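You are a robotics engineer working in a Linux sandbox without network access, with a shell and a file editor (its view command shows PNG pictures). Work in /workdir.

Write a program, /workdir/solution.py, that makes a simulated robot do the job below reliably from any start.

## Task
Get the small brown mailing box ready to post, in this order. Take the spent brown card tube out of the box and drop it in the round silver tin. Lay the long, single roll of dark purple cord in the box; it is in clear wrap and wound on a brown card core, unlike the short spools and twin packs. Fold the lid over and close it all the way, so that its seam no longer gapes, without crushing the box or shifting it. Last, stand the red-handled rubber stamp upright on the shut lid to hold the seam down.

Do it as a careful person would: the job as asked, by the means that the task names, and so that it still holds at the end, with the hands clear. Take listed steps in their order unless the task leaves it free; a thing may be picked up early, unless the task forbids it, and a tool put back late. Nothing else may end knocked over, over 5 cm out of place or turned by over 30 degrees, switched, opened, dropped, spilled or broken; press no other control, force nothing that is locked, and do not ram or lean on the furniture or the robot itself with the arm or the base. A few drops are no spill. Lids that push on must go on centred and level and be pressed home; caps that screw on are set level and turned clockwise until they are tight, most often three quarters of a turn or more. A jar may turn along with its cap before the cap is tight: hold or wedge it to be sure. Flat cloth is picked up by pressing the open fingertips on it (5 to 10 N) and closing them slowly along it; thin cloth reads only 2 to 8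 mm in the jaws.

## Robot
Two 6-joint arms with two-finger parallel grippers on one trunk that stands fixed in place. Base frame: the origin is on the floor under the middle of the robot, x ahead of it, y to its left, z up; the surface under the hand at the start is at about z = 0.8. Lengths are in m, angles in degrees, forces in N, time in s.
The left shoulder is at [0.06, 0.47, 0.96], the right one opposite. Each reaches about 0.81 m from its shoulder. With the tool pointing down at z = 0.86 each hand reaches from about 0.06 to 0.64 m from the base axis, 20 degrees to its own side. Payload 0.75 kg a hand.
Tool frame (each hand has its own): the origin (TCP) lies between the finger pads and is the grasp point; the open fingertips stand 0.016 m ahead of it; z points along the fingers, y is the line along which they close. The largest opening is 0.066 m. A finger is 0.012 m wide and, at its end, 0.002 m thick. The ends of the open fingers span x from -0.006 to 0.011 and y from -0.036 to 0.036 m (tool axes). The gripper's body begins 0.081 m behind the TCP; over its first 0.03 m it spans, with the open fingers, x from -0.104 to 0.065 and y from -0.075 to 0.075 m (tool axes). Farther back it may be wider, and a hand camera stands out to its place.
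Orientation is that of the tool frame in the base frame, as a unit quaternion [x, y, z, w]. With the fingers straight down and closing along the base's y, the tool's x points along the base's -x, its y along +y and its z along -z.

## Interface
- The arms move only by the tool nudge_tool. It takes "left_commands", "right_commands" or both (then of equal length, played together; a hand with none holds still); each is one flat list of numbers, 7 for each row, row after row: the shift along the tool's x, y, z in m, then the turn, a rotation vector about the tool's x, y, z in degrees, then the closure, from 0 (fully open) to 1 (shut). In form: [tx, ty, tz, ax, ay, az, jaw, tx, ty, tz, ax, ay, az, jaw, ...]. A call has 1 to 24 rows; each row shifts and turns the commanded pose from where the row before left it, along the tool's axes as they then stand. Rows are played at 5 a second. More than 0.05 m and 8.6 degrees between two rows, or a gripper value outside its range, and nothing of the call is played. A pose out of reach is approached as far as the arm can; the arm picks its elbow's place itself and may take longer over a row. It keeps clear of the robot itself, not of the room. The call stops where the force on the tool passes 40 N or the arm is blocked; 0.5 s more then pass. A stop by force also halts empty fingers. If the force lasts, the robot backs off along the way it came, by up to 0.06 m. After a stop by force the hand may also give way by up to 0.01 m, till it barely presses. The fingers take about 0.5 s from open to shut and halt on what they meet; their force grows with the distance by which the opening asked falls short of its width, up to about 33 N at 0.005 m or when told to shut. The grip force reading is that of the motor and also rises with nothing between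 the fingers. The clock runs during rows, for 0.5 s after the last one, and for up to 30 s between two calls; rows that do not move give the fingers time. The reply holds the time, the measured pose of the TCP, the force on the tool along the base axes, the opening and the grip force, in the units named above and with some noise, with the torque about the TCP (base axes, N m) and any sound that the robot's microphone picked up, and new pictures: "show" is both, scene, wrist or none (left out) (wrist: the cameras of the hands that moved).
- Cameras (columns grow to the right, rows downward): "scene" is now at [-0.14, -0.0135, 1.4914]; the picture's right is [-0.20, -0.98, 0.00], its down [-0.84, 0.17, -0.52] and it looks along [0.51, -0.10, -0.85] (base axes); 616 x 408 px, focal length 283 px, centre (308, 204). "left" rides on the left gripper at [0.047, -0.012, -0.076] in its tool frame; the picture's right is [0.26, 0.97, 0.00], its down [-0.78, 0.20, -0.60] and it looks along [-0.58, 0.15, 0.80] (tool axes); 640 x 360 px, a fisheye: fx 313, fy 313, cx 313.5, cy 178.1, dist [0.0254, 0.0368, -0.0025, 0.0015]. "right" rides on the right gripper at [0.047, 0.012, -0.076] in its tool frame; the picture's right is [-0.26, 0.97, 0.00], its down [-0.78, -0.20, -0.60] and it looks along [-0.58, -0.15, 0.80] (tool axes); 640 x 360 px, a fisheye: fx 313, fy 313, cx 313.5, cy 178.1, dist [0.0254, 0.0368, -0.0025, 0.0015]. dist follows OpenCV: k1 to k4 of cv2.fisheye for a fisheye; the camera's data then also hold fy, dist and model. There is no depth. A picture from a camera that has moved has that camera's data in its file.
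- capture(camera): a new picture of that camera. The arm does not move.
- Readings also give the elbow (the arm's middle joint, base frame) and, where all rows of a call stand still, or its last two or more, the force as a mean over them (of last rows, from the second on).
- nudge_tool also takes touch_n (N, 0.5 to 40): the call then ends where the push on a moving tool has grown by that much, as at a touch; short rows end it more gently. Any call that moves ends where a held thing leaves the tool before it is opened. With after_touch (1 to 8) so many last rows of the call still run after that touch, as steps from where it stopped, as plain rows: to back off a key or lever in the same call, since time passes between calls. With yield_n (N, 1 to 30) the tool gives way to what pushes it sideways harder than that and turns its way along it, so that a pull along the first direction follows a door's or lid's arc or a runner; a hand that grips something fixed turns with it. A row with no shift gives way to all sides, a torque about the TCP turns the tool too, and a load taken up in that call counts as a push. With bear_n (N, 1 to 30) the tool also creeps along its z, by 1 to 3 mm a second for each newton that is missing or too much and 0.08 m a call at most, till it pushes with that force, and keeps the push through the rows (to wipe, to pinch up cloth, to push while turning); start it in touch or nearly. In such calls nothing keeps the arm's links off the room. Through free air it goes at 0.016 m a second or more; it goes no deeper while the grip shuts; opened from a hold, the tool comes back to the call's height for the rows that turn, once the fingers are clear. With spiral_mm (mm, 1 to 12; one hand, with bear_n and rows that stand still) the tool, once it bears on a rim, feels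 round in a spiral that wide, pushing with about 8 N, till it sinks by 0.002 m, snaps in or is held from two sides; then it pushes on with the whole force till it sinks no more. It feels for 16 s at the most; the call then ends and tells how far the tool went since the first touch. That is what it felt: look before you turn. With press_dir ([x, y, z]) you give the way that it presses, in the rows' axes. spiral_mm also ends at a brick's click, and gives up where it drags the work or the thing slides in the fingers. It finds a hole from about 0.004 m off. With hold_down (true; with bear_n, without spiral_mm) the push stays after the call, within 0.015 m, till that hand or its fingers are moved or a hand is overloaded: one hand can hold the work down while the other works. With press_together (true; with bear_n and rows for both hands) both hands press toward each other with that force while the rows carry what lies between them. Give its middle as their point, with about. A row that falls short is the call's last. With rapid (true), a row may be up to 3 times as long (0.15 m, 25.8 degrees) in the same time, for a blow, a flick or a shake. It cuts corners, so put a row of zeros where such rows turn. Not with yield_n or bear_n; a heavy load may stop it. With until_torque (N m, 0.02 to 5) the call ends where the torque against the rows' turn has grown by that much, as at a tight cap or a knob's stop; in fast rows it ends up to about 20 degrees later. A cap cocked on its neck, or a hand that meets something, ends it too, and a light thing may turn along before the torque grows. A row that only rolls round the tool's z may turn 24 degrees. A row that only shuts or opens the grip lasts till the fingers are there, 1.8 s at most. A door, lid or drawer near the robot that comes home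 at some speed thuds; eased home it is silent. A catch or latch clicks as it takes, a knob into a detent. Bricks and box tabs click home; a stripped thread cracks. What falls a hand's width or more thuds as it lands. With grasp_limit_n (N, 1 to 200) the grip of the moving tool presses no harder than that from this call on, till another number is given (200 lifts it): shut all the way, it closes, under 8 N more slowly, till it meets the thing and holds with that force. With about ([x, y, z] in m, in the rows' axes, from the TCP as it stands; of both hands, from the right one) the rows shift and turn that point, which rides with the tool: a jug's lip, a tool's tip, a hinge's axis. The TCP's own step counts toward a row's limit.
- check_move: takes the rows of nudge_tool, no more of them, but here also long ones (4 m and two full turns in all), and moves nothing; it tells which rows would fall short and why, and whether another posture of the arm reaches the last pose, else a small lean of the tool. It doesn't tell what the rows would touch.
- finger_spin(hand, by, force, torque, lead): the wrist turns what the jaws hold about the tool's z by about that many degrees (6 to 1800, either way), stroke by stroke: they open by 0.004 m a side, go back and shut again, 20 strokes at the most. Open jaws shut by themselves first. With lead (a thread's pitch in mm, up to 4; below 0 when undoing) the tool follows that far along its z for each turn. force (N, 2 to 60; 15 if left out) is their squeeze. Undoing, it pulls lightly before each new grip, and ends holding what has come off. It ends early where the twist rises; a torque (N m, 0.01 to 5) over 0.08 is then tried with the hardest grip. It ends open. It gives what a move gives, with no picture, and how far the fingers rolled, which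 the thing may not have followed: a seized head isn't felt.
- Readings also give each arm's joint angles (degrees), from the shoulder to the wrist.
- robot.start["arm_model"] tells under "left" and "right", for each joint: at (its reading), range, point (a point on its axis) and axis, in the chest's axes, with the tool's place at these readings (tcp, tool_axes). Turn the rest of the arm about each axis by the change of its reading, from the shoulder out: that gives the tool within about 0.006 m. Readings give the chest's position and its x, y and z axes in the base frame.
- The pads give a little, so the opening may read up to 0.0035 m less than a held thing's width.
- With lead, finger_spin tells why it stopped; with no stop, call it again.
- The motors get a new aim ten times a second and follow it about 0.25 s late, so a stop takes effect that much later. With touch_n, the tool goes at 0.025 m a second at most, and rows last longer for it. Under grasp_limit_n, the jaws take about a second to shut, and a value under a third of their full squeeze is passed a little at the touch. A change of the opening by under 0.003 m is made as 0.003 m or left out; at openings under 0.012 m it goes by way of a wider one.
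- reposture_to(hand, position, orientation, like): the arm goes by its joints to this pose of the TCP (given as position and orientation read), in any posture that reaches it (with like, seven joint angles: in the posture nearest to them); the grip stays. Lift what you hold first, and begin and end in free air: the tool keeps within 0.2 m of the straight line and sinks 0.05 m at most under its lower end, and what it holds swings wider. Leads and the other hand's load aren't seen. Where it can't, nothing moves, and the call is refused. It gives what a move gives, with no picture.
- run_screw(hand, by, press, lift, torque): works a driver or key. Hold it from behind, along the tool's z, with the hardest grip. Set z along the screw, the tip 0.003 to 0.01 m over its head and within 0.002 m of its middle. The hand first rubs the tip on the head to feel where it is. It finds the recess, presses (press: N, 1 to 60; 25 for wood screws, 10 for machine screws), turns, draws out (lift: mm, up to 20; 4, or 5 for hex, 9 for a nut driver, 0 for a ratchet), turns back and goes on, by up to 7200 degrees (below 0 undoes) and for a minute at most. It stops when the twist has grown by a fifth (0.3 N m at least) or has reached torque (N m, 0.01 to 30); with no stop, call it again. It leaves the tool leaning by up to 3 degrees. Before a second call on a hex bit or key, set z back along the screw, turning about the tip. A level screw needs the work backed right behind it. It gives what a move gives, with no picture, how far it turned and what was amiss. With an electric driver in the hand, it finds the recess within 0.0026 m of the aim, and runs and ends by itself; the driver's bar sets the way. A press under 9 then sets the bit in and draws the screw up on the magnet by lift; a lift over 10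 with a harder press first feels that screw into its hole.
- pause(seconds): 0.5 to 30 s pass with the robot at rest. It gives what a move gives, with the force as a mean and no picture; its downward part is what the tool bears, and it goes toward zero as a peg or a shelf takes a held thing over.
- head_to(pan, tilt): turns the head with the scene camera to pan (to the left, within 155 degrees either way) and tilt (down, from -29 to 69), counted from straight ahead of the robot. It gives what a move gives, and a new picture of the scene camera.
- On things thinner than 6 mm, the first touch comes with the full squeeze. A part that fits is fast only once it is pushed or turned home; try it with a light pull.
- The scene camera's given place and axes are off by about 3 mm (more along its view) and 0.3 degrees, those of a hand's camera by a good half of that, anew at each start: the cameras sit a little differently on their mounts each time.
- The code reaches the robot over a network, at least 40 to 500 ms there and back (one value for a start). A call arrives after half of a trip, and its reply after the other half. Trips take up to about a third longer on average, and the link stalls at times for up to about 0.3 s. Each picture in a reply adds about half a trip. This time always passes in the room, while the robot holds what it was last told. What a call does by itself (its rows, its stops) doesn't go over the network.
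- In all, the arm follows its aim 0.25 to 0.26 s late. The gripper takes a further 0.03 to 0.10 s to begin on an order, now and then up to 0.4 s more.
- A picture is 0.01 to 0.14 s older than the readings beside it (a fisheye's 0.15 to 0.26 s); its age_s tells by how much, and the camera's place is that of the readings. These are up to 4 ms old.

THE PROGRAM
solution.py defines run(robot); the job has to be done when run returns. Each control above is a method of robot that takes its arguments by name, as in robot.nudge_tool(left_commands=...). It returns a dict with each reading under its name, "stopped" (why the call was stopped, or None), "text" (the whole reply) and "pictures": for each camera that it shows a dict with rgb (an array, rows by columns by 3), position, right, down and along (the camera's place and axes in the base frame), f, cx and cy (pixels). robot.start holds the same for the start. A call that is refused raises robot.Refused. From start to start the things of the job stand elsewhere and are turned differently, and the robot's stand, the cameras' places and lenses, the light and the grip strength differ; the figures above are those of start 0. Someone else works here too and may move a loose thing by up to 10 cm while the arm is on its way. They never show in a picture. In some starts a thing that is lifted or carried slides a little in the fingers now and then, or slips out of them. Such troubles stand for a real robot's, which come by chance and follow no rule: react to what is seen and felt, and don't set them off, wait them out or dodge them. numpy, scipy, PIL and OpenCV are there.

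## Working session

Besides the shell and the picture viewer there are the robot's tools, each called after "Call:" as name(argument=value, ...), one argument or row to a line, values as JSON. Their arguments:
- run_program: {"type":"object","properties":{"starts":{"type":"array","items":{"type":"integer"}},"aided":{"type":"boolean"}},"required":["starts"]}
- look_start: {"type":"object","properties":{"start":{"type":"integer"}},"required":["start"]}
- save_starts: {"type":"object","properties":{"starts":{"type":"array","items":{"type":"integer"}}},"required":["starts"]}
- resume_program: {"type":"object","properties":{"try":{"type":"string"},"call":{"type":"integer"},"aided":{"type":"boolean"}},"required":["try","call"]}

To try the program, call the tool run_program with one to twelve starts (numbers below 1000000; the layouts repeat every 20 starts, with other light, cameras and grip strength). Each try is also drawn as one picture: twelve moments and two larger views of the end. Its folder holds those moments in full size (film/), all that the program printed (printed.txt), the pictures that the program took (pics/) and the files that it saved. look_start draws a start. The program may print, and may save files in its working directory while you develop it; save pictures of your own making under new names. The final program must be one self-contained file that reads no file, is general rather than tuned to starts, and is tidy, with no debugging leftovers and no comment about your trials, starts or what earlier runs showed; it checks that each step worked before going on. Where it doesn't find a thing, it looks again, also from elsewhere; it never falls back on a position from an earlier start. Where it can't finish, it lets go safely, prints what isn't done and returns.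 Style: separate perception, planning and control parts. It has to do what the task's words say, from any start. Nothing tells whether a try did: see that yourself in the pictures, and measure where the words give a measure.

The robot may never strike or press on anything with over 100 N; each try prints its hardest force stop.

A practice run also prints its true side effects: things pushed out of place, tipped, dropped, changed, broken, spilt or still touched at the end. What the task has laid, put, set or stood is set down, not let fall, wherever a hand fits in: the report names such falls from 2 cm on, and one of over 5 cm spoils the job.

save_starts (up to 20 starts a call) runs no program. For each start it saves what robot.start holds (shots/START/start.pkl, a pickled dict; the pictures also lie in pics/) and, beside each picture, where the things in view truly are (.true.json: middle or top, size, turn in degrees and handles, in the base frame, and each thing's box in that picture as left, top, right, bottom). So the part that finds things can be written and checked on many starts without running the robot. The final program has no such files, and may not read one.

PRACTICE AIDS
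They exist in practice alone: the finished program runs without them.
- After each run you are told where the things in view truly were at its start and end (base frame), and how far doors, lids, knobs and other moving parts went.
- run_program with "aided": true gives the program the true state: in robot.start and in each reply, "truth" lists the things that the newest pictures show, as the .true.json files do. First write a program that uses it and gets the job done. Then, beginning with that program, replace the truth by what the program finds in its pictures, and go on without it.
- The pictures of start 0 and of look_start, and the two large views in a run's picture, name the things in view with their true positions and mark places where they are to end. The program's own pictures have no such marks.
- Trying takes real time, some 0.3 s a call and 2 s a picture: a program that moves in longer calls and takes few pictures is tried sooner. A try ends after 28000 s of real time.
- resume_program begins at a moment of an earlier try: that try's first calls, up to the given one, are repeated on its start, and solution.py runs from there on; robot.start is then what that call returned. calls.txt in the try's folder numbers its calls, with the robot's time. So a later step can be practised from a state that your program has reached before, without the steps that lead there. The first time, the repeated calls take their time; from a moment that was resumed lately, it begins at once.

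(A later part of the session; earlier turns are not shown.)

```bash
cd /workdir; ls; ls runs | tail -20; wc -l src/*; cat dev/o.sh; cat dev/mk.sh
```

```text
__pycache__
dev
pics
runs
shots
solution.py
src
src_017
start0
023_start122
023_start123
023_start124
023_start125
023_start126
023_start127
023_start128
023_start129
023_start130
023_start131
024_start131
024_start132
024_start133
024_start134
024_start135
024_start136
024_start137
024_start138
024_start139
024_start151
  117 src/00_head.py
  269 src/10_things.py
  257 src/20_see.py
  105 src/30_find.py
  371 src/40_plan.py
  141 src/50_control.py
  392 src/60_job.py
 1652 total
#!/bin/bash
# o.sh run [from [to]] : compact trace
awk -v a=${2:-0} -v b=${3:-9999} '{n=($1=="!")?$2:$1} (n+0>=a && n+0<=b) || n !~ /^[0-9]+$/' /workdir/runs/$1/out.txt | grep -v -E "^ *[0-9]+ (${SKIP:-go|grip . 0.066|XX}) " | sed -E 's/ +/ /g; s/=> None //; s/ 0s$//; s/\[ /[/g; s/ \]/]/g; s/([^0-9])0\.([0-9])/\1.\2/g; s/\. / /g; s/\.\]/]/g; s/left/L/g; s/right/R/g' | cut -c1-170
#!/bin/bash
# mk.sh [extras] -> traced solution.py ; mk.sh final -> clean
cd /workdir
if [ "$1" = final ]; then cat src/*.py > solution.py; else cat src/*.py dev/trace.py "$@" dev/rec.py > solution.py; fi
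python3 -m py_compile solution.py && wc -l solution.py
```

```bash
cd /workdir; cat src/00_head.py src/10_things.py src/20_see.py
```

```text
"""Pack a mailing box: card tube into the tin, cord roll into the box, lid shut, stamp on top.

Perception fits the outlines of the things' shapes to the pictures, which also gives the error
of each hand's pose readings. Planning picks poses and routes that are in reach and clear of the
things. Control plays them on the soft arms. The job ties these together and checks every step.
Lengths are in metres and angles in degrees; a pose is a pair (position, rotation matrix).
"""
import copy
import functools
import itertools
from collections import namedtuple

import cv2
import numpy as np
from scipy.optimize import least_squares
from scipy.spatial.transform import Rotation

# ======================================================================== geometry

TABLE = 0.8
WORK_AREA = np.array([[0.17, -0.55], [0.58, 0.55]])
STOCK_LINE = 0.515    # beyond this x, the bench is heaped with other spools and packs
UP = np.array([0.0, 0.0, 1.0])


def rotation(vector):
    return cv2.Rodrigues(np.radians(vector, dtype=float))[0]


def turn(axes, angles):
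    """Turns about the named axes, each as the turns before it have left it."""
    return functools.reduce(np.matmul, [rotation([angle * (axis == name) for name in "XYZ"])
                                        for axis, angle in zip(axes, angles)])


def rotation_vector(matrix):
    return Rotation.from_matrix(matrix).as_rotvec(degrees=True)


def unit(vectors):
    return vectors / (np.linalg.norm(vectors, axis=-1, keepdims=True) + 1e-12)


def bearing(vector):
    return np.degrees(np.arctan2(vector[1], vector[0]))


def swing(start, end):
    """The least rotation that takes one direction to another, or an array of such."""
    angle = np.arccos((start * end).sum(-1, keepdims=True).clip(-1, 1))
    return Rotation.from_rotvec(unit(np.cross(start, end)) * angle).as_matrix()


def degrees_between(axes, other):
    return np.linalg.norm(rotation_vector(axes.T @ other))


def attitude(yaw, lean=0.0, side=0.0):
    """Tool axes with the fingers down, then tipped ahead by lean and to the left by side."""
    return turn("ZYX", [yaw, -lean, side]) @ np.diag([-1.0, 1.0, -1.0])


def moved(pose, shift):
    return pose[0] + shift, pose[1]


def placed(pose, points):
    return pose[0] + np.asarray(points) @ pose[1].T


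def inverse(pose):
    return -pose[0] @ pose[1], pose[1].T


def chained(outer, inner):
    """The pose of what has the inner pose in the frame of the outer one."""
    return placed(outer, inner[0]), outer[1] @ inner[1]


def between(start, end, step, degrees):
    """Poses on the straight way to end, at most step and degrees apart; start is left out."""
    shift, twist = end[0] - start[0], rotation_vector(start[1].T @ end[1])
    count = int(max(1, np.ceil(np.linalg.norm(shift) / step), np.ceil(np.linalg.norm(twist) / degrees)))
    return [(start[0] + shift * k / count, start[1] @ rotation(twist * k / count)) for k in range(1, count + 1)]


def thinned(poses, step, degrees):
    """As few of the closely spaced poses as keeps them at most step and degrees apart; the first is left out."""
    kept = poses[:1]
    for pose, following in zip(poses[1:], poses[2:]):
        if len(between(kept[-1], following, step, degrees)) > 1:
            kept.append(pose)
    return kept[1:] + poses[-1:]


def cuboid(xs, ys, zs):
    return np.array(list(itertools.product(xs, ys, zs)), float)


def edge_points(corners, count):
    """Points on the lines between all pairs of corners."""
    return np.concatenate([np.linspace(a, b, count) for a, b in itertools.combinations(corners, 2)])


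def grid(reach, step):
    """Offsets on a square grid, up to reach from its middle."""
    line = np.arange(-(reach // step), reach // step + 1) * step
    points = np.stack(np.meshgrid(line, line), -1).reshape(-1, 2)
    return points[np.linalg.norm(points, axis=1) <= reach + step / 2]


def lathe(profile, count=32):
    """Points of a body of revolution about z, from (radius, height) pairs."""
    angles = np.linspace(0, 2 * np.pi, count, endpoint=False)
    return np.array([[r * np.cos(a), r * np.sin(a), z] for r, z in profile for a in angles])


# ======================================================================== the things

# A tone is a weighted sum of the logarithms of red, green and blue. It is higher inside a part
# than around it, by about 1 across a clear edge, whatever the exposure and the colour cast.
KRAFT = np.array([0.9, 0.0, -1.0]) / 0.3
DEEP_BROWN = np.array([0.75, 0.0, -1.0]) / 0.3
RED = np.array([1.0, -1.0, 0.0]) / 0.7
DARK = np.array([-1.0, -1.0, -1.0]) / 2.0
DARK_PURPLE = np.array([-0.72, -0.72, 0.65]) / 0.45
BLUE = np.array([0.0, -1.0, 1.0]) / 0.33
MAGENTA = np.array([1.0, -2.0, 1.0]) / 0.33
STEEL = np.array([-1.0, 0.0, 0.85]) / 0.25
SHADE = np.array([-1.0, -1.0, -1.0]) / 0.7

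# A convex part: its corner points, its tone, and the thing's other parts that hide its outline.
# A flat one shows only from the side that it faces.
Part = namedtuple("Part", "points tone hidden_by faces", defaults=((), None))
# A cuboid between two opposite corners, which are given in the frame of its pose.
Block = namedtuple("Block", "pose low high")


def ledge(front, right, low, high):
    """A block on the bench that reaches from that x and y on, between two heights over its top."""
    return Block((TABLE * UP, np.eye(3)), (front, right, low), (1, 1, high))


def lying(height, yaws, spin=0.0, dip=0.0):
    """Stances with the thing's z level or dipping, one for each yaw."""
    return [(height, turn("ZYZ", [yaw, 90 + dip, spin])) for yaw in yaws]


class Thing:
    """A known shape. Its state is its position and a rotation vector that is added to its axes;
    spread tells how far off each of these numbers may be."""

    NAME, PARTS = "", ()
    STANCES = ()          # the ways in which it can rest: the height of its origin, and its axes
    PERCHES = ()          # and those in which it needs a wall to rest on or against
    SPREAD = (0.01, 0.01, 0.0005, 0.5, 0.5, 15)     # of its state, once it is roughly found
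    STEP = 0.004          # the spacing of the places at which it is looked for
    HUES = ()             # tones that its first part must show against what lies around it
    GRAIN = 0.0           # finer detail than this only disturbs the fit of its outline

    def __init__(self, position=np.zeros(3), axes=np.eye(3)):
        self.state, self.axes = np.r_[position, 0.0, 0.0, 0.0], axes
        self.spread = np.zeros(6)

    def at(self, position, axes):
        """A copy in another pose."""
        other = copy.deepcopy(self)
        other.state[:6], other.axes = np.r_[position, 0.0, 0.0, 0.0], axes
        return other

    def pose(self, state=None):
        state = self.state if state is None else state
        return state[:3].copy(), rotation(state[3:6]) @ self.axes

    def corners(self, state=None):
        pose = self.pose(state)
        return [placed(pose, part.points) for part in self.PARTS]

    def middle(self):
        corners = np.concatenate(self.corners())
        return (corners.min(0) + corners.max(0)) / 2

    def blocks(self):
        """Blocks that hold all of the thing's matter."""
        return [Block(self.pose(), part.points.min(0), part.points.max(0)) for part in self.PARTS
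                if part.faces is None]


class Box(Thing):
    """Its x runs from the hinge to the seam; the lid's angle is a seventh number of its state."""

    NAME, STEP, SPREAD = "mailing box", 0.008, Thing.SPREAD + (10,)
    DEPTH, WIDTH, HEIGHT, FLOOR, WALL = 0.104, 0.14, 0.042, 0.004, 0.003
    HINGE = np.array([-DEPTH / 2, 0.0, HEIGHT + 0.001])
    PARTS = (Part(cuboid((-DEPTH / 2, DEPTH / 2), (-WIDTH / 2, WIDTH / 2), (0, HEIGHT)), KRAFT, (1, 2)),
             Part(cuboid((0, 0.1075), (-WIDTH / 2, WIDTH / 2), (-0.001, 0.001)), KRAFT, (0, 2)),
             Part(cuboid((0.1055, 0.1075), (-0.059, 0.059), (-0.02, 0)), KRAFT, (0, 1)))
    STANCES = [(0.0, turn("Z", [yaw])) for yaw in range(-84, 85, 12)]

    def __init__(self, position=np.zeros(3), axes=np.eye(3), angle=110.0):
        super().__init__(position, axes)
        self.state, self.spread = np.r_[self.state, angle], np.zeros(7)

    @property
    def angle(self):
        return self.state[6]

    def opened(self, angle):
        return Box(*self.pose(), angle)

    def lid(self, state=None):
        """The lid's frame: at the hinge, x along the lid and z out of its top."""
        state = self.state if state is None else state
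        return chained(self.pose(state), (self.HINGE, rotation([0, -state[6], 0])))

    def corners(self, state=None):
        frames = self.pose(state), self.lid(state), self.lid(state)
        return [placed(frame, part.points) for frame, part in zip(frames, self.PARTS)]

    def middle(self):
        return placed(self.pose(), UP * self.HEIGHT / 2)

    def inset(self, points):
        """How far inside the walls the points lie, seen from above."""
        local = abs(placed(inverse(self.pose()), points))
        return np.minimum(self.DEPTH / 2 - local[..., 0], self.WIDTH / 2 - local[..., 1]) - self.WALL

    def blocks(self):
        x, y, z, wall = self.DEPTH / 2, self.WIDTH / 2, self.HEIGHT, self.WALL
        walls = [((-x, -y, 0), (wall - x, y, z)), ((x - wall, -y, 0), (x, y, z)),
                 ((-x, -y, 0), (x, wall - y, z)), ((-x, y - wall, 0), (x, y, z))]
        return ([Block(self.pose(), *ends) for ends in walls]
                + [Block(self.lid(), part.points.min(0), part.points.max(0)) for part in self.PARTS[1:]])


class Tin(Thing):
    NAME, RADIUS, HEIGHT, FLOOR = "tin", 0.036, 0.05, 0.004
    PARTS = (Part(lathe([(RADIUS - 0.001, HEIGHT)]), STEEL),
             Part(lathe([(RADIUS, 0), (RADIUS, HEIGHT)]), SHADE))
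    STANCES, SPREAD = [(0.0, np.eye(3))], (0.01, 0.01, 0.0005, 0, 0, 0)

    def inset(self, points):
        return self.RADIUS - 0.002 - np.linalg.norm(points[..., :2] - self.state[:2], axis=-1)

    def blocks(self):
        return [Block((self.state[:3], turn("Z", [angle])), (self.RADIUS - 0.002, -0.01, 0),
                      (self.RADIUS, 0.01, self.HEIGHT)) for angle in range(0, 360, 30)]


class Portable(Thing):
    """A thing that is round about its z where the fingers take it."""

    SPINE, BALL = (), 0.0115          # the middles and the radius of balls that fill it
    OPENINGS = (0.0, 0.0)   # of the fingers as they come to it: in the open, and by a wall
    SQUEEZE = 0.0         # in newtons
    WIDTH = 0.0           # what the opening reads with it in the fingers
    WIDTHS = (0.0, 0.0)   # and the least and the most that it may read
    SLACK = 0.012         # how much the fingers open to let go of it
    SKEW = 4.0            # how far the fingers may have to turn it as they close
    GRIPS = cuboid([0], [0], (0, 0.006, 0.011))     # how far along, beside and short of its handle they may close
    LEAN = -10            # of the hand that looks for it on the bench
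    PITCHES = (0, -15, 15, -35, 35)   # turns in the fingers that are tried when it is looked at there

    def handle(self):
        """Where to take it, in its own frame."""
        return np.zeros(3)

    def balls(self):
        return placed(self.pose(), self.SPINE)

    def stops(self):
        """Stances in which it may be put down on the way: its first one, and its present one turned round."""
        position, axes = self.pose()
        height = position[2] - np.concatenate(self.corners())[:, 2].min()
        return self.STANCES[:1] + [(height, turn("Z", [yaw]) @ axes) for yaw in (0, 70, -70) if abs(axes[2, 2]) < 0.5]


class Tube(Portable):
    NAME, RADIUS, LENGTH = "card tube", 0.0115, 0.042
    PARTS = (Part(lathe([(RADIUS, -LENGTH / 2), (RADIUS, LENGTH / 2)]), DEEP_BROWN),
             Part(lathe([(RADIUS - 0.002, LENGTH / 2)]), SHADE, faces=UP),
             Part(lathe([(RADIUS - 0.002, -LENGTH / 2)]), SHADE, faces=-UP))
    STANCES = [(LENGTH / 2, np.eye(3))] + lying(RADIUS, range(0, 180, 20))
    PERCHES = lying(0.021, range(0, 360, 24), dip=35) + lying(0.0238, range(0, 360, 30), dip=60)
    SPINE = np.outer([-0.0095, 0, 0.0095], UP)
    OPENINGS, SQUEEZE, WIDTH, WIDTHS = (0.048, 0.038), 6.0, 0.023, (0.012, 0.03)

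    @property
    def SKEW(self):
        return 4.0 + 21.0 * abs(self.pose()[1][2, 2])

    def handle(self):
        return UP * 0.012 * self.pose()[1][2, 2]


class Roll(Portable):
    NAME, RADIUS, LENGTH, GRAIN = "roll of cord", 0.0152, 0.086, 0.0014
    PARTS = (Part(lathe([(0.011, -LENGTH / 2), (RADIUS, -0.037), (RADIUS, 0.037), (0.011, LENGTH / 2)]),
                  DARK_PURPLE),)
    HUES = (BLUE, MAGENTA)
    STANCES = lying(RADIUS, range(0, 180, 12))
    PERCHES = (lying(0.021, range(0, 180, 12)) + lying(RADIUS + Box.HEIGHT - Box.FLOOR / 2, range(0, 180, 12))
               + lying(0.033, range(0, 360, 12), dip=-23) + lying(0.04, range(0, 360, 12), dip=-35)
               + lying(0.043, range(0, 360, 12), dip=-46))
    SPINE = np.outer(np.linspace(-0.038, 0.038, 17), UP)
    WRAP = np.array([0.018, 0.018, 0.054])
    OPENINGS, SQUEEZE, WIDTH, WIDTHS, SLACK = (0.066, 0.054), 12.0, 0.043, (0.02, 0.052), 0.007
    GRIPS = cuboid((0, -0.018, 0.018, -0.03, 0.03), (0, -0.007, 0.007, -0.013, 0.013), [0.005])
    ON_EDGE = 0.034       # if it reads narrower, the stiff seam of its wrap stands up higher than the box
    PITCHES = ()          # from so close, the glare on the wrap hides its ends

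    def blocks(self):
        return [Block(self.pose(), -self.WRAP, self.WRAP)]


class Stamp(Portable):
    NAME = "stamp"
    PARTS = (Part(lathe([(0.0065, 0.0395), (0.0136, 0.062), (0.0137, 0.065), (0.0101, 0.0764), (0.004, 0.078)]),
                  RED, (1,)),
             Part(lathe([(0.0087, 0.024), (0.0085, 0.03), (0.0065, 0.0395)]), RED, (0,)),
             Part(cuboid((-0.0145, 0.0145), (-0.03, 0.03), (0.002, 0.0235)), DARK, (0, 1)))
    HUES = (RED * 1.5,)
    STANCES = ([(0.0, turn("Z", [yaw])) for yaw in range(0, 180, 15)]
               + lying(0.0145, range(0, 360, 15)) + lying(0.032, range(0, 360, 15), 90, 12))
    SPINE = np.r_[cuboid([0], (-0.018, 0.018), [0.012]), np.outer(np.arange(0.012, 0.07, 0.009), UP)]
    OPENINGS, SQUEEZE, WIDTH, WIDTHS, SLACK, LEAN = (0.066, 0.05), 20.0, 0.026, (0.008, 0.033), 0.032, 15
    GRIPS = cuboid([0], (0, -0.011, 0.011), (0, 0.006, 0.011))

    def handle(self):
        return UP * 0.063


class Bench(dict):
    """The things, each under its class, as they were last seen."""

    # The top, which a fingertip may come close to, and the raised stock at the back of the bench.
    FIXTURES = [ledge(0, -1, -1, -0.008), ledge(0.57, -0.03, 0.06, 0.155), ledge(0.61, -0.03, 0.06, 0.22),
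                ledge(0.67, -1, 0, 0.22)]
    # What a hand that is on its way keeps clear of besides: the top itself and the loose stock on it.
    STOCK = [ledge(0, -1, -1, 0.003), ledge(STOCK_LINE, -1, 0, 0.04)]

    def others(self, *kinds):
        return [thing for kind, thing in self.items() if kind not in kinds]

    def blocks(self, *left_out):
< truncated lines 346-350 >
... self[kind].inset(point))
        return kind if self[kind].inset(point) > -0.04 else None

    def admits(self, thing):
        """Whether the thing could rest where it is: borne on both sides of its middle, and in no wall."""
        if not isinstance(thing, Portable):
            return True
        balls = thing.balls()
        gaps = self.wall_gaps(balls) - thing.BALL
        borne = np.minimum(gaps, balls[:, 2] - self.floor(balls, type(thing)) - thing.BALL) < 0.01
        reach = (balls - balls.mean(0))[borne, :2] @ thing.pose()[1][:2, 2]
        return gaps.min() > -0.003 and (reach < 0.003).any() and (reach > -0.003).any()

    def opening(self, thing):
        """How wide the fingers are to be open as they come to the thing."""
        return thing.OPENINGS[int(self.wall_gaps(placed(thing.pose(), thing.handle())) < 0.055)]

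    def wall_gaps(self, points):
        """How far the points are from the walls of the box and the tin."""
        gaps = np.full(np.shape(points)[:-1], np.inf)
        for container in self.others(Tube, Roll, Stamp):
            aside, above = abs(container.inset(points) + 0.0015) - 0.0015, points[..., 2] - TABLE - container.HEIGHT
            gaps = np.minimum(gaps, np.hypot(aside.clip(0), above.clip(0)))
        return gaps

    def floor(self, points, kind):
        """The height at which a thing of that kind would come to rest under each point."""
        heights = np.full(np.shape(points)[:-1], TABLE)
        if issubclass(kind, Portable):
            if Box in self:
                top = Box.FLOOR if self[Box].angle > 30 else Box.HEIGHT + 0.002
                heights = np.where(self[Box].inset(points) > 0, TABLE + top, heights)
            if Tin in self:
                heights = np.where(self[Tin].inset(points) > 0, TABLE + Tin.FLOOR, heights)
        return heights


# ======================================================================== perception

BLADE = np.array([[x, y, z] for x, thick, z in ((-0.002, 0.002, 0.017), (0.007, 0.002, 0.017),
                                                (-0.012, 0.022, -0.06), (0.023, 0.022, -0.04)) for y in (0, thick)])
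ROOT = cuboid((-0.006, 0.028), (0, 0.023), (-0.08, -0.046))


def finger_points(width):
    """Points all over each convex piece of the two fingers, in the tool frame."""
    return [(edge_points(corners, 5) + [0, width / 2, 0]) * [1, sign, 1]
            for corners in (BLADE, ROOT) for sign in (1, -1)]


def screened(eye, points, blocks):
    """Whether one of the blocks stands between the eye and each point."""
    hidden = np.zeros(len(points), bool)
    for pose, low, high in blocks:
        start, rays = placed(inverse(pose), eye), (points - eye) @ pose[1] + 1e-12
        near, far = (low - start) / rays, (high - start) / rays
        enter, leave = np.minimum(near, far).max(1), np.maximum(near, far).min(1)
        hidden |= (0 < enter) & (enter < leave) & (enter < 0.98)
    return hidden


class View:
    """A picture, its camera, and the blocks that hide things in it.

    error (a rotation vector and a shift) has to be added to the camera's given pose; spread
    tells how far off each of its numbers may be.
    """

    def __init__(self, picture):
        self.colour = cv2.GaussianBlur(picture["rgb"].astype(np.float32), (0, 0), 0.7)
        self.logs = np.log(self.colour + 8)
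        self.axes = Rotation.from_matrix(np.array([picture[k] for k in ("right", "down", "along")]).T).as_matrix()
        self.position = np.array(picture["position"], float)
        self.focal, self.centre = picture["f"], np.array([picture["cx"], picture["cy"]]) - 0.5
        self.fisheye = picture.get("dist")
        self.error, self.spread, self.screens = np.zeros(6), np.zeros(6), []
        self.open = np.zeros(self.logs.shape[:2], np.uint8)
        self.open[3:-3, 3:-3] = 1

    def camera(self, error=None):
        error = self.error if error is None else error
        return self.position + error[3:], rotation(error[:3]) @ self.axes

    def doubts(self, error):
        """What speaks against an error beyond its spread, as residuals."""
        return []

    def project(self, points, error=None):
        position, axes = self.camera(error)
        local = (points - position) @ axes
        if self.fisheye is None:
            return self.centre + self.focal * local[..., :2] / np.maximum(local[..., 2:], 1e-3)
        radius = np.linalg.norm(local[..., :2], axis=-1, keepdims=True) + 1e-12
        angle = np.arctan2(radius, local[..., 2:])
        bend = 1 + sum(k * np.minimum(angle, 1.5) ** (2 * i + 2) for i, k in enumerate(self.fisheye))
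        return self.centre + self.focal * angle * bend * local[..., :2] / radius

    def suited_to(self, thing, others=()):
        """A copy that is no finer than the thing's grain, and in which the others hide what is behind them."""
        view = copy.copy(self)
        view.screens = [block for other in others for block in other.blocks()]
        scale = np.linalg.norm(thing.middle() - self.camera()[0]) / max(self.focal * thing.GRAIN, 1e-9)
        if scale < 1:
            colour, unhidden = (cv2.resize(image.astype(np.float32), None, None, scale, scale, cv2.INTER_AREA)
                                for image in (self.colour, self.open))
            view.colour, view.open = cv2.GaussianBlur(colour, (0, 0), 0.7), np.uint8(unhidden > 0.99)
            view.logs = np.log(view.colour + 8)
            view.focal, view.centre = self.focal * scale, (self.centre + 0.5) * scale - 0.5
        return view

    def pixels_per_metre(self, point):
        return self.focal / np.linalg.norm(point - self.camera()[0])

    def hull(self, points):
        return cv2.convexHull(np.round(self.project(points)).clip(-5000, 5000).astype(np.int32))

    def hide(self, points, margin):
        """Leave out the part of the picture that a convex body covers."""
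        cv2.fillConvexPoly(self.open, self.hull(points), 0)
        cv2.polylines(self.open, [self.hull(points)], True, 0, 2 * margin)

    @staticmethod
    def sample(image, pixels):
        """The image's values at an array of pixel places."""
        count = pixels.size // 2
        rows = np.resize(pixels.astype(np.float32), (count // 256 + 1, 256, 2))
        values = cv2.remap(image, rows, None, cv2.INTER_LINEAR, borderMode=cv2.BORDER_REPLICATE)
        return values.reshape(-1, *image.shape[2:])[:count].reshape(pixels.shape[:-1] + image.shape[2:])

    def sees(self, pixels):
        return self.sample(self.open, pixels) > 0


class HandView(View):
    """A picture of a hand's camera; its error is what has to be added to the six joint readings."""

    def __init__(self, picture, kinematics, reading, offsets, width):
        super().__init__(picture)
        self.picture, self.kinematics, self.joints = picture, kinematics, kinematics.joints(reading)
        self.mount = chained(inverse(reading), (self.position, self.axes))
        self.error, self.height = offsets.copy(), reading[0][2]
        for points in finger_points(width):
            self.hide(placed(self.tool(), points), 9)

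    def tool(self, error=None):
        return self.kinematics.pose(self.joints + (self.error if error is None else error))

    def camera(self, error=None):
        return chained(self.tool(error), self.mount)

    def doubts(self, error):
        """A picture tells the hand's height poorly, while its reading is nearly right."""
        return [(self.tool(error)[0][2] - self.height) / 0.002]

    def from_tool(self):
        """The same picture, with the tool's frame in place of the base frame."""
        view = View(self.picture)
        (view.position, view.axes), view.open = self.mount, self.open
        return view


class Outline:
    """Points along a thing's outline in a view, each tied to two corners of its shape."""

    def __init__(self, view, thing, spacing=3.0):
        self.thing = thing
        eye, axes = view.camera()
        corners = thing.corners()
        ahead = unit(unit(np.concatenate(corners) - eye).mean(0))
        across = unit(np.cross(ahead, axes[:, 1]))
        frame = np.array([across, np.cross(ahead, across), ahead]).T

        def flatten(points):
            local = (points - eye) @ frame
            return (local[:, :2] / np.maximum(local[:, 2:], 1e-3) * view.focal).astype(np.float32)

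        flats = [flatten(points) for points in corners]
        hulls = [cv2.convexHull(flat, returnPoints=False).ravel() for flat in flats]
        pieces, offset = [], 0
        for index, (part, points, hull) in enumerate(zip(thing.PARTS, corners, hulls)):
            a, b = hull, np.roll(hull, -1)
            pixels = view.project(points).clip(-1000, 2000)
            ends = np.r_[0, np.cumsum(np.linalg.norm(pixels[b] - pixels[a], axis=1) + 1e-6)]
            count = int(ends[-1] / spacing) + 3
            places = (np.arange(count) + 0.5) * ends[-1] / count
            edge = np.searchsorted(ends, places) - 1
            a, b, along = a[edge], b[edge], (places - ends[edge]) / np.diff(ends)[edge]
            outward = unit(flats[index][b] - flats[index][a])[:, ::-1] * [1, -1]
            flat = flatten(points[a] + along[:, None] * (points[b] - points[a])) + 2 * outward
            shown = np.full(count, part.faces is None or thing.pose()[1] @ part.faces @ ahead < -0.25)
            for other in part.hidden_by:
                ring = flats[other][hulls[other]]
                shown &= [cv2.pointPolygonTest(ring, point, False) < 0 for point in flat.tolist()]
            pieces.append((offset + a[shown], offset + b[shown], along[shown, None], np.full(shown.sum(), index)))
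            offset += len(points)
        self.first, self.second, self.share, self.parts = map(np.concatenate, zip(*pieces))
        self.tones = np.array([part.tone for part in thing.PARTS], np.float32)[self.parts]
        points = self.points()
        self.pixels, self.clear = view.project(points), ~screened(eye, points, view.screens)
        self.normals = unit(view.project(self.points(slide=0.01)) - self.pixels)[:, ::-1] * [1, -1]

    def points(self, state=None, slide=0.0):
        corners = np.concatenate(self.thing.corners(state))
        return corners[self.first] + (self.share + slide) * (corners[self.second] - corners[self.first])

    def scores(self, view, shifts, gap):
        """The mean fall of the tone across the outline, for each shift of it in the picture."""
        pixels = self.pixels + shifts[:, None]
        inner, outer = pixels - gap * self.normals, pixels + gap * self.normals
        falls = np.einsum("snc,nc->sn", view.sample(view.logs, inner) - view.sample(view.logs, outer), self.tones)
        return (np.clip(falls, -0.3, 1) * (view.sees(inner) & view.sees(outer) & self.clear)).mean(1)

    def find_edges(self, view, reach):
        """For each point: how far out along its normal the picture has the edge, and how clearly."""
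        offsets = np.arange(-reach - 3, reach + 3.01, 0.5)
        pixels = self.pixels[:, None] + offsets[:, None] * self.normals[:, None]
        tone = np.einsum("nkc,nc->nk", view.sample(view.logs, pixels), self.tones)
        shown = view.sees(pixels) & self.clear[:, None]
        falls = ((tone[:, :-6] - tone[:, 6:]) * (shown[:, :-6] & shown[:, 6:]))[:, 3:-3]
        best = (np.sqrt(falls.clip(0)) * np.exp(-0.5 * (offsets[6:-6] / (reach + 1)) ** 2)).argmax(1)
        rows = np.arange(len(best))[:, None]
        colour = view.sample(view.colour, pixels)[rows, best[:, None] + np.arange(2, 11)]
        slopes = np.einsum("nkc,nc->nk", np.diff(colour, axis=1), colour[:, -1] - colour[:, 0]).clip(0) ** 2
        middle = (slopes * np.arange(-1.75, 2, 0.5)).sum(1) / (slopes.sum(1) + 1e-9)
        return offsets[best + 6] + middle, falls[rows[:, 0], best].clip(0, 1)


def softened(gaps, softness):
    """Residuals whose squares add up to the Cauchy loss, so that stray edges count for little."""
    return np.sign(gaps) * softness * np.sqrt(np.log1p((gaps / softness) ** 2))


class Fit:
    """Moves a thing and a view's camera, each within its spread, till outline and picture agree."""

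    def __init__(self, view, thing):
        self.view, self.thing = view, thing
        self.priors = np.r_[view.error, thing.state]

    def adjust(self, outline, targets, weights, softness):
        spreads = np.r_[self.view.spread, self.thing.spread]
        free = spreads > 0

        def unpack(numbers):
            values = self.priors.copy()
            values[free] += numbers * spreads[free]
            return values[:6], values[6:]

        def misfit(numbers):
            error, state = unpack(numbers)
            gaps = ((self.view.project(outline.points(state), error) - targets) * outline.normals).sum(1)
            return np.r_[weights * softened(gaps, softness), numbers, self.view.doubts(error)]

        now = (np.r_[self.view.error, self.thing.state] - self.priors)[free] / spreads[free]
        self.view.error, self.thing.state = unpack(least_squares(misfit, now, max_nfev=12).x)

    def slide(self, reach):
        """Slide the whole outline, by up to reach at the thing, to where the picture shows it best."""
        outline = Outline(self.view, self.thing, 5.0)
        reach *= self.view.pixels_per_metre(self.thing.middle())
        step = max(1.0, reach / 12)
        shifts = grid(reach, step)
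        targets = outline.pixels + shifts[outline.scores(self.view, shifts, 1 + step).argmax()]
        self.adjust(outline, targets, 0.3 * self.view.sees(targets), 10.0)

    def refine(self):
        """Pull the outline to the edges within an ever smaller reach; returns its support."""
        widest = np.clip(0.007 * self.view.pixels_per_metre(self.thing.middle()), 3, 10)
        for reach in np.round(np.geomspace(widest, 2, 5)):
            outline = Outline(self.view, self.thing)
            offsets, clearness = outline.find_edges(self.view, reach)
            weights = 2.5 * clearness * (clearness > 0.15) / np.sqrt(max(clearness.sum(), 20) / 20)
            self.adjust(outline, outline.pixels + offsets[:, None] * outline.normals, weights, reach / 4)
        return support(self.view, self.thing)


def exposure(view, thing):
    """The share of the outline of the thing's first part that nothing hides."""
    outline = Outline(view, thing)
    return np.mean((view.sees(outline.pixels) & outline.clear)[outline.parts == 0])


def support(view, thing):
    """The share of the visible outline that has an edge, with no part outweighing the others."""
    outline = Outline(view, thing)
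    shown = view.sees(outline.pixels) & outline.clear
    slack = np.clip(0.0008 * view.pixels_per_metre(thing.middle()), 1.5, 3)
    offsets, clearness = outline.find_edges(view, int(slack) + 1)
    counts = np.bincount(outline.parts)[outline.parts]
    weights = np.minimum(1, 0.25 * len(counts) / counts)
    met = (clearness > 0.25) & (abs(offsets) < slack) & shown
    return weights @ met / max(weights @ shown, 0.35 * weights.sum())
```

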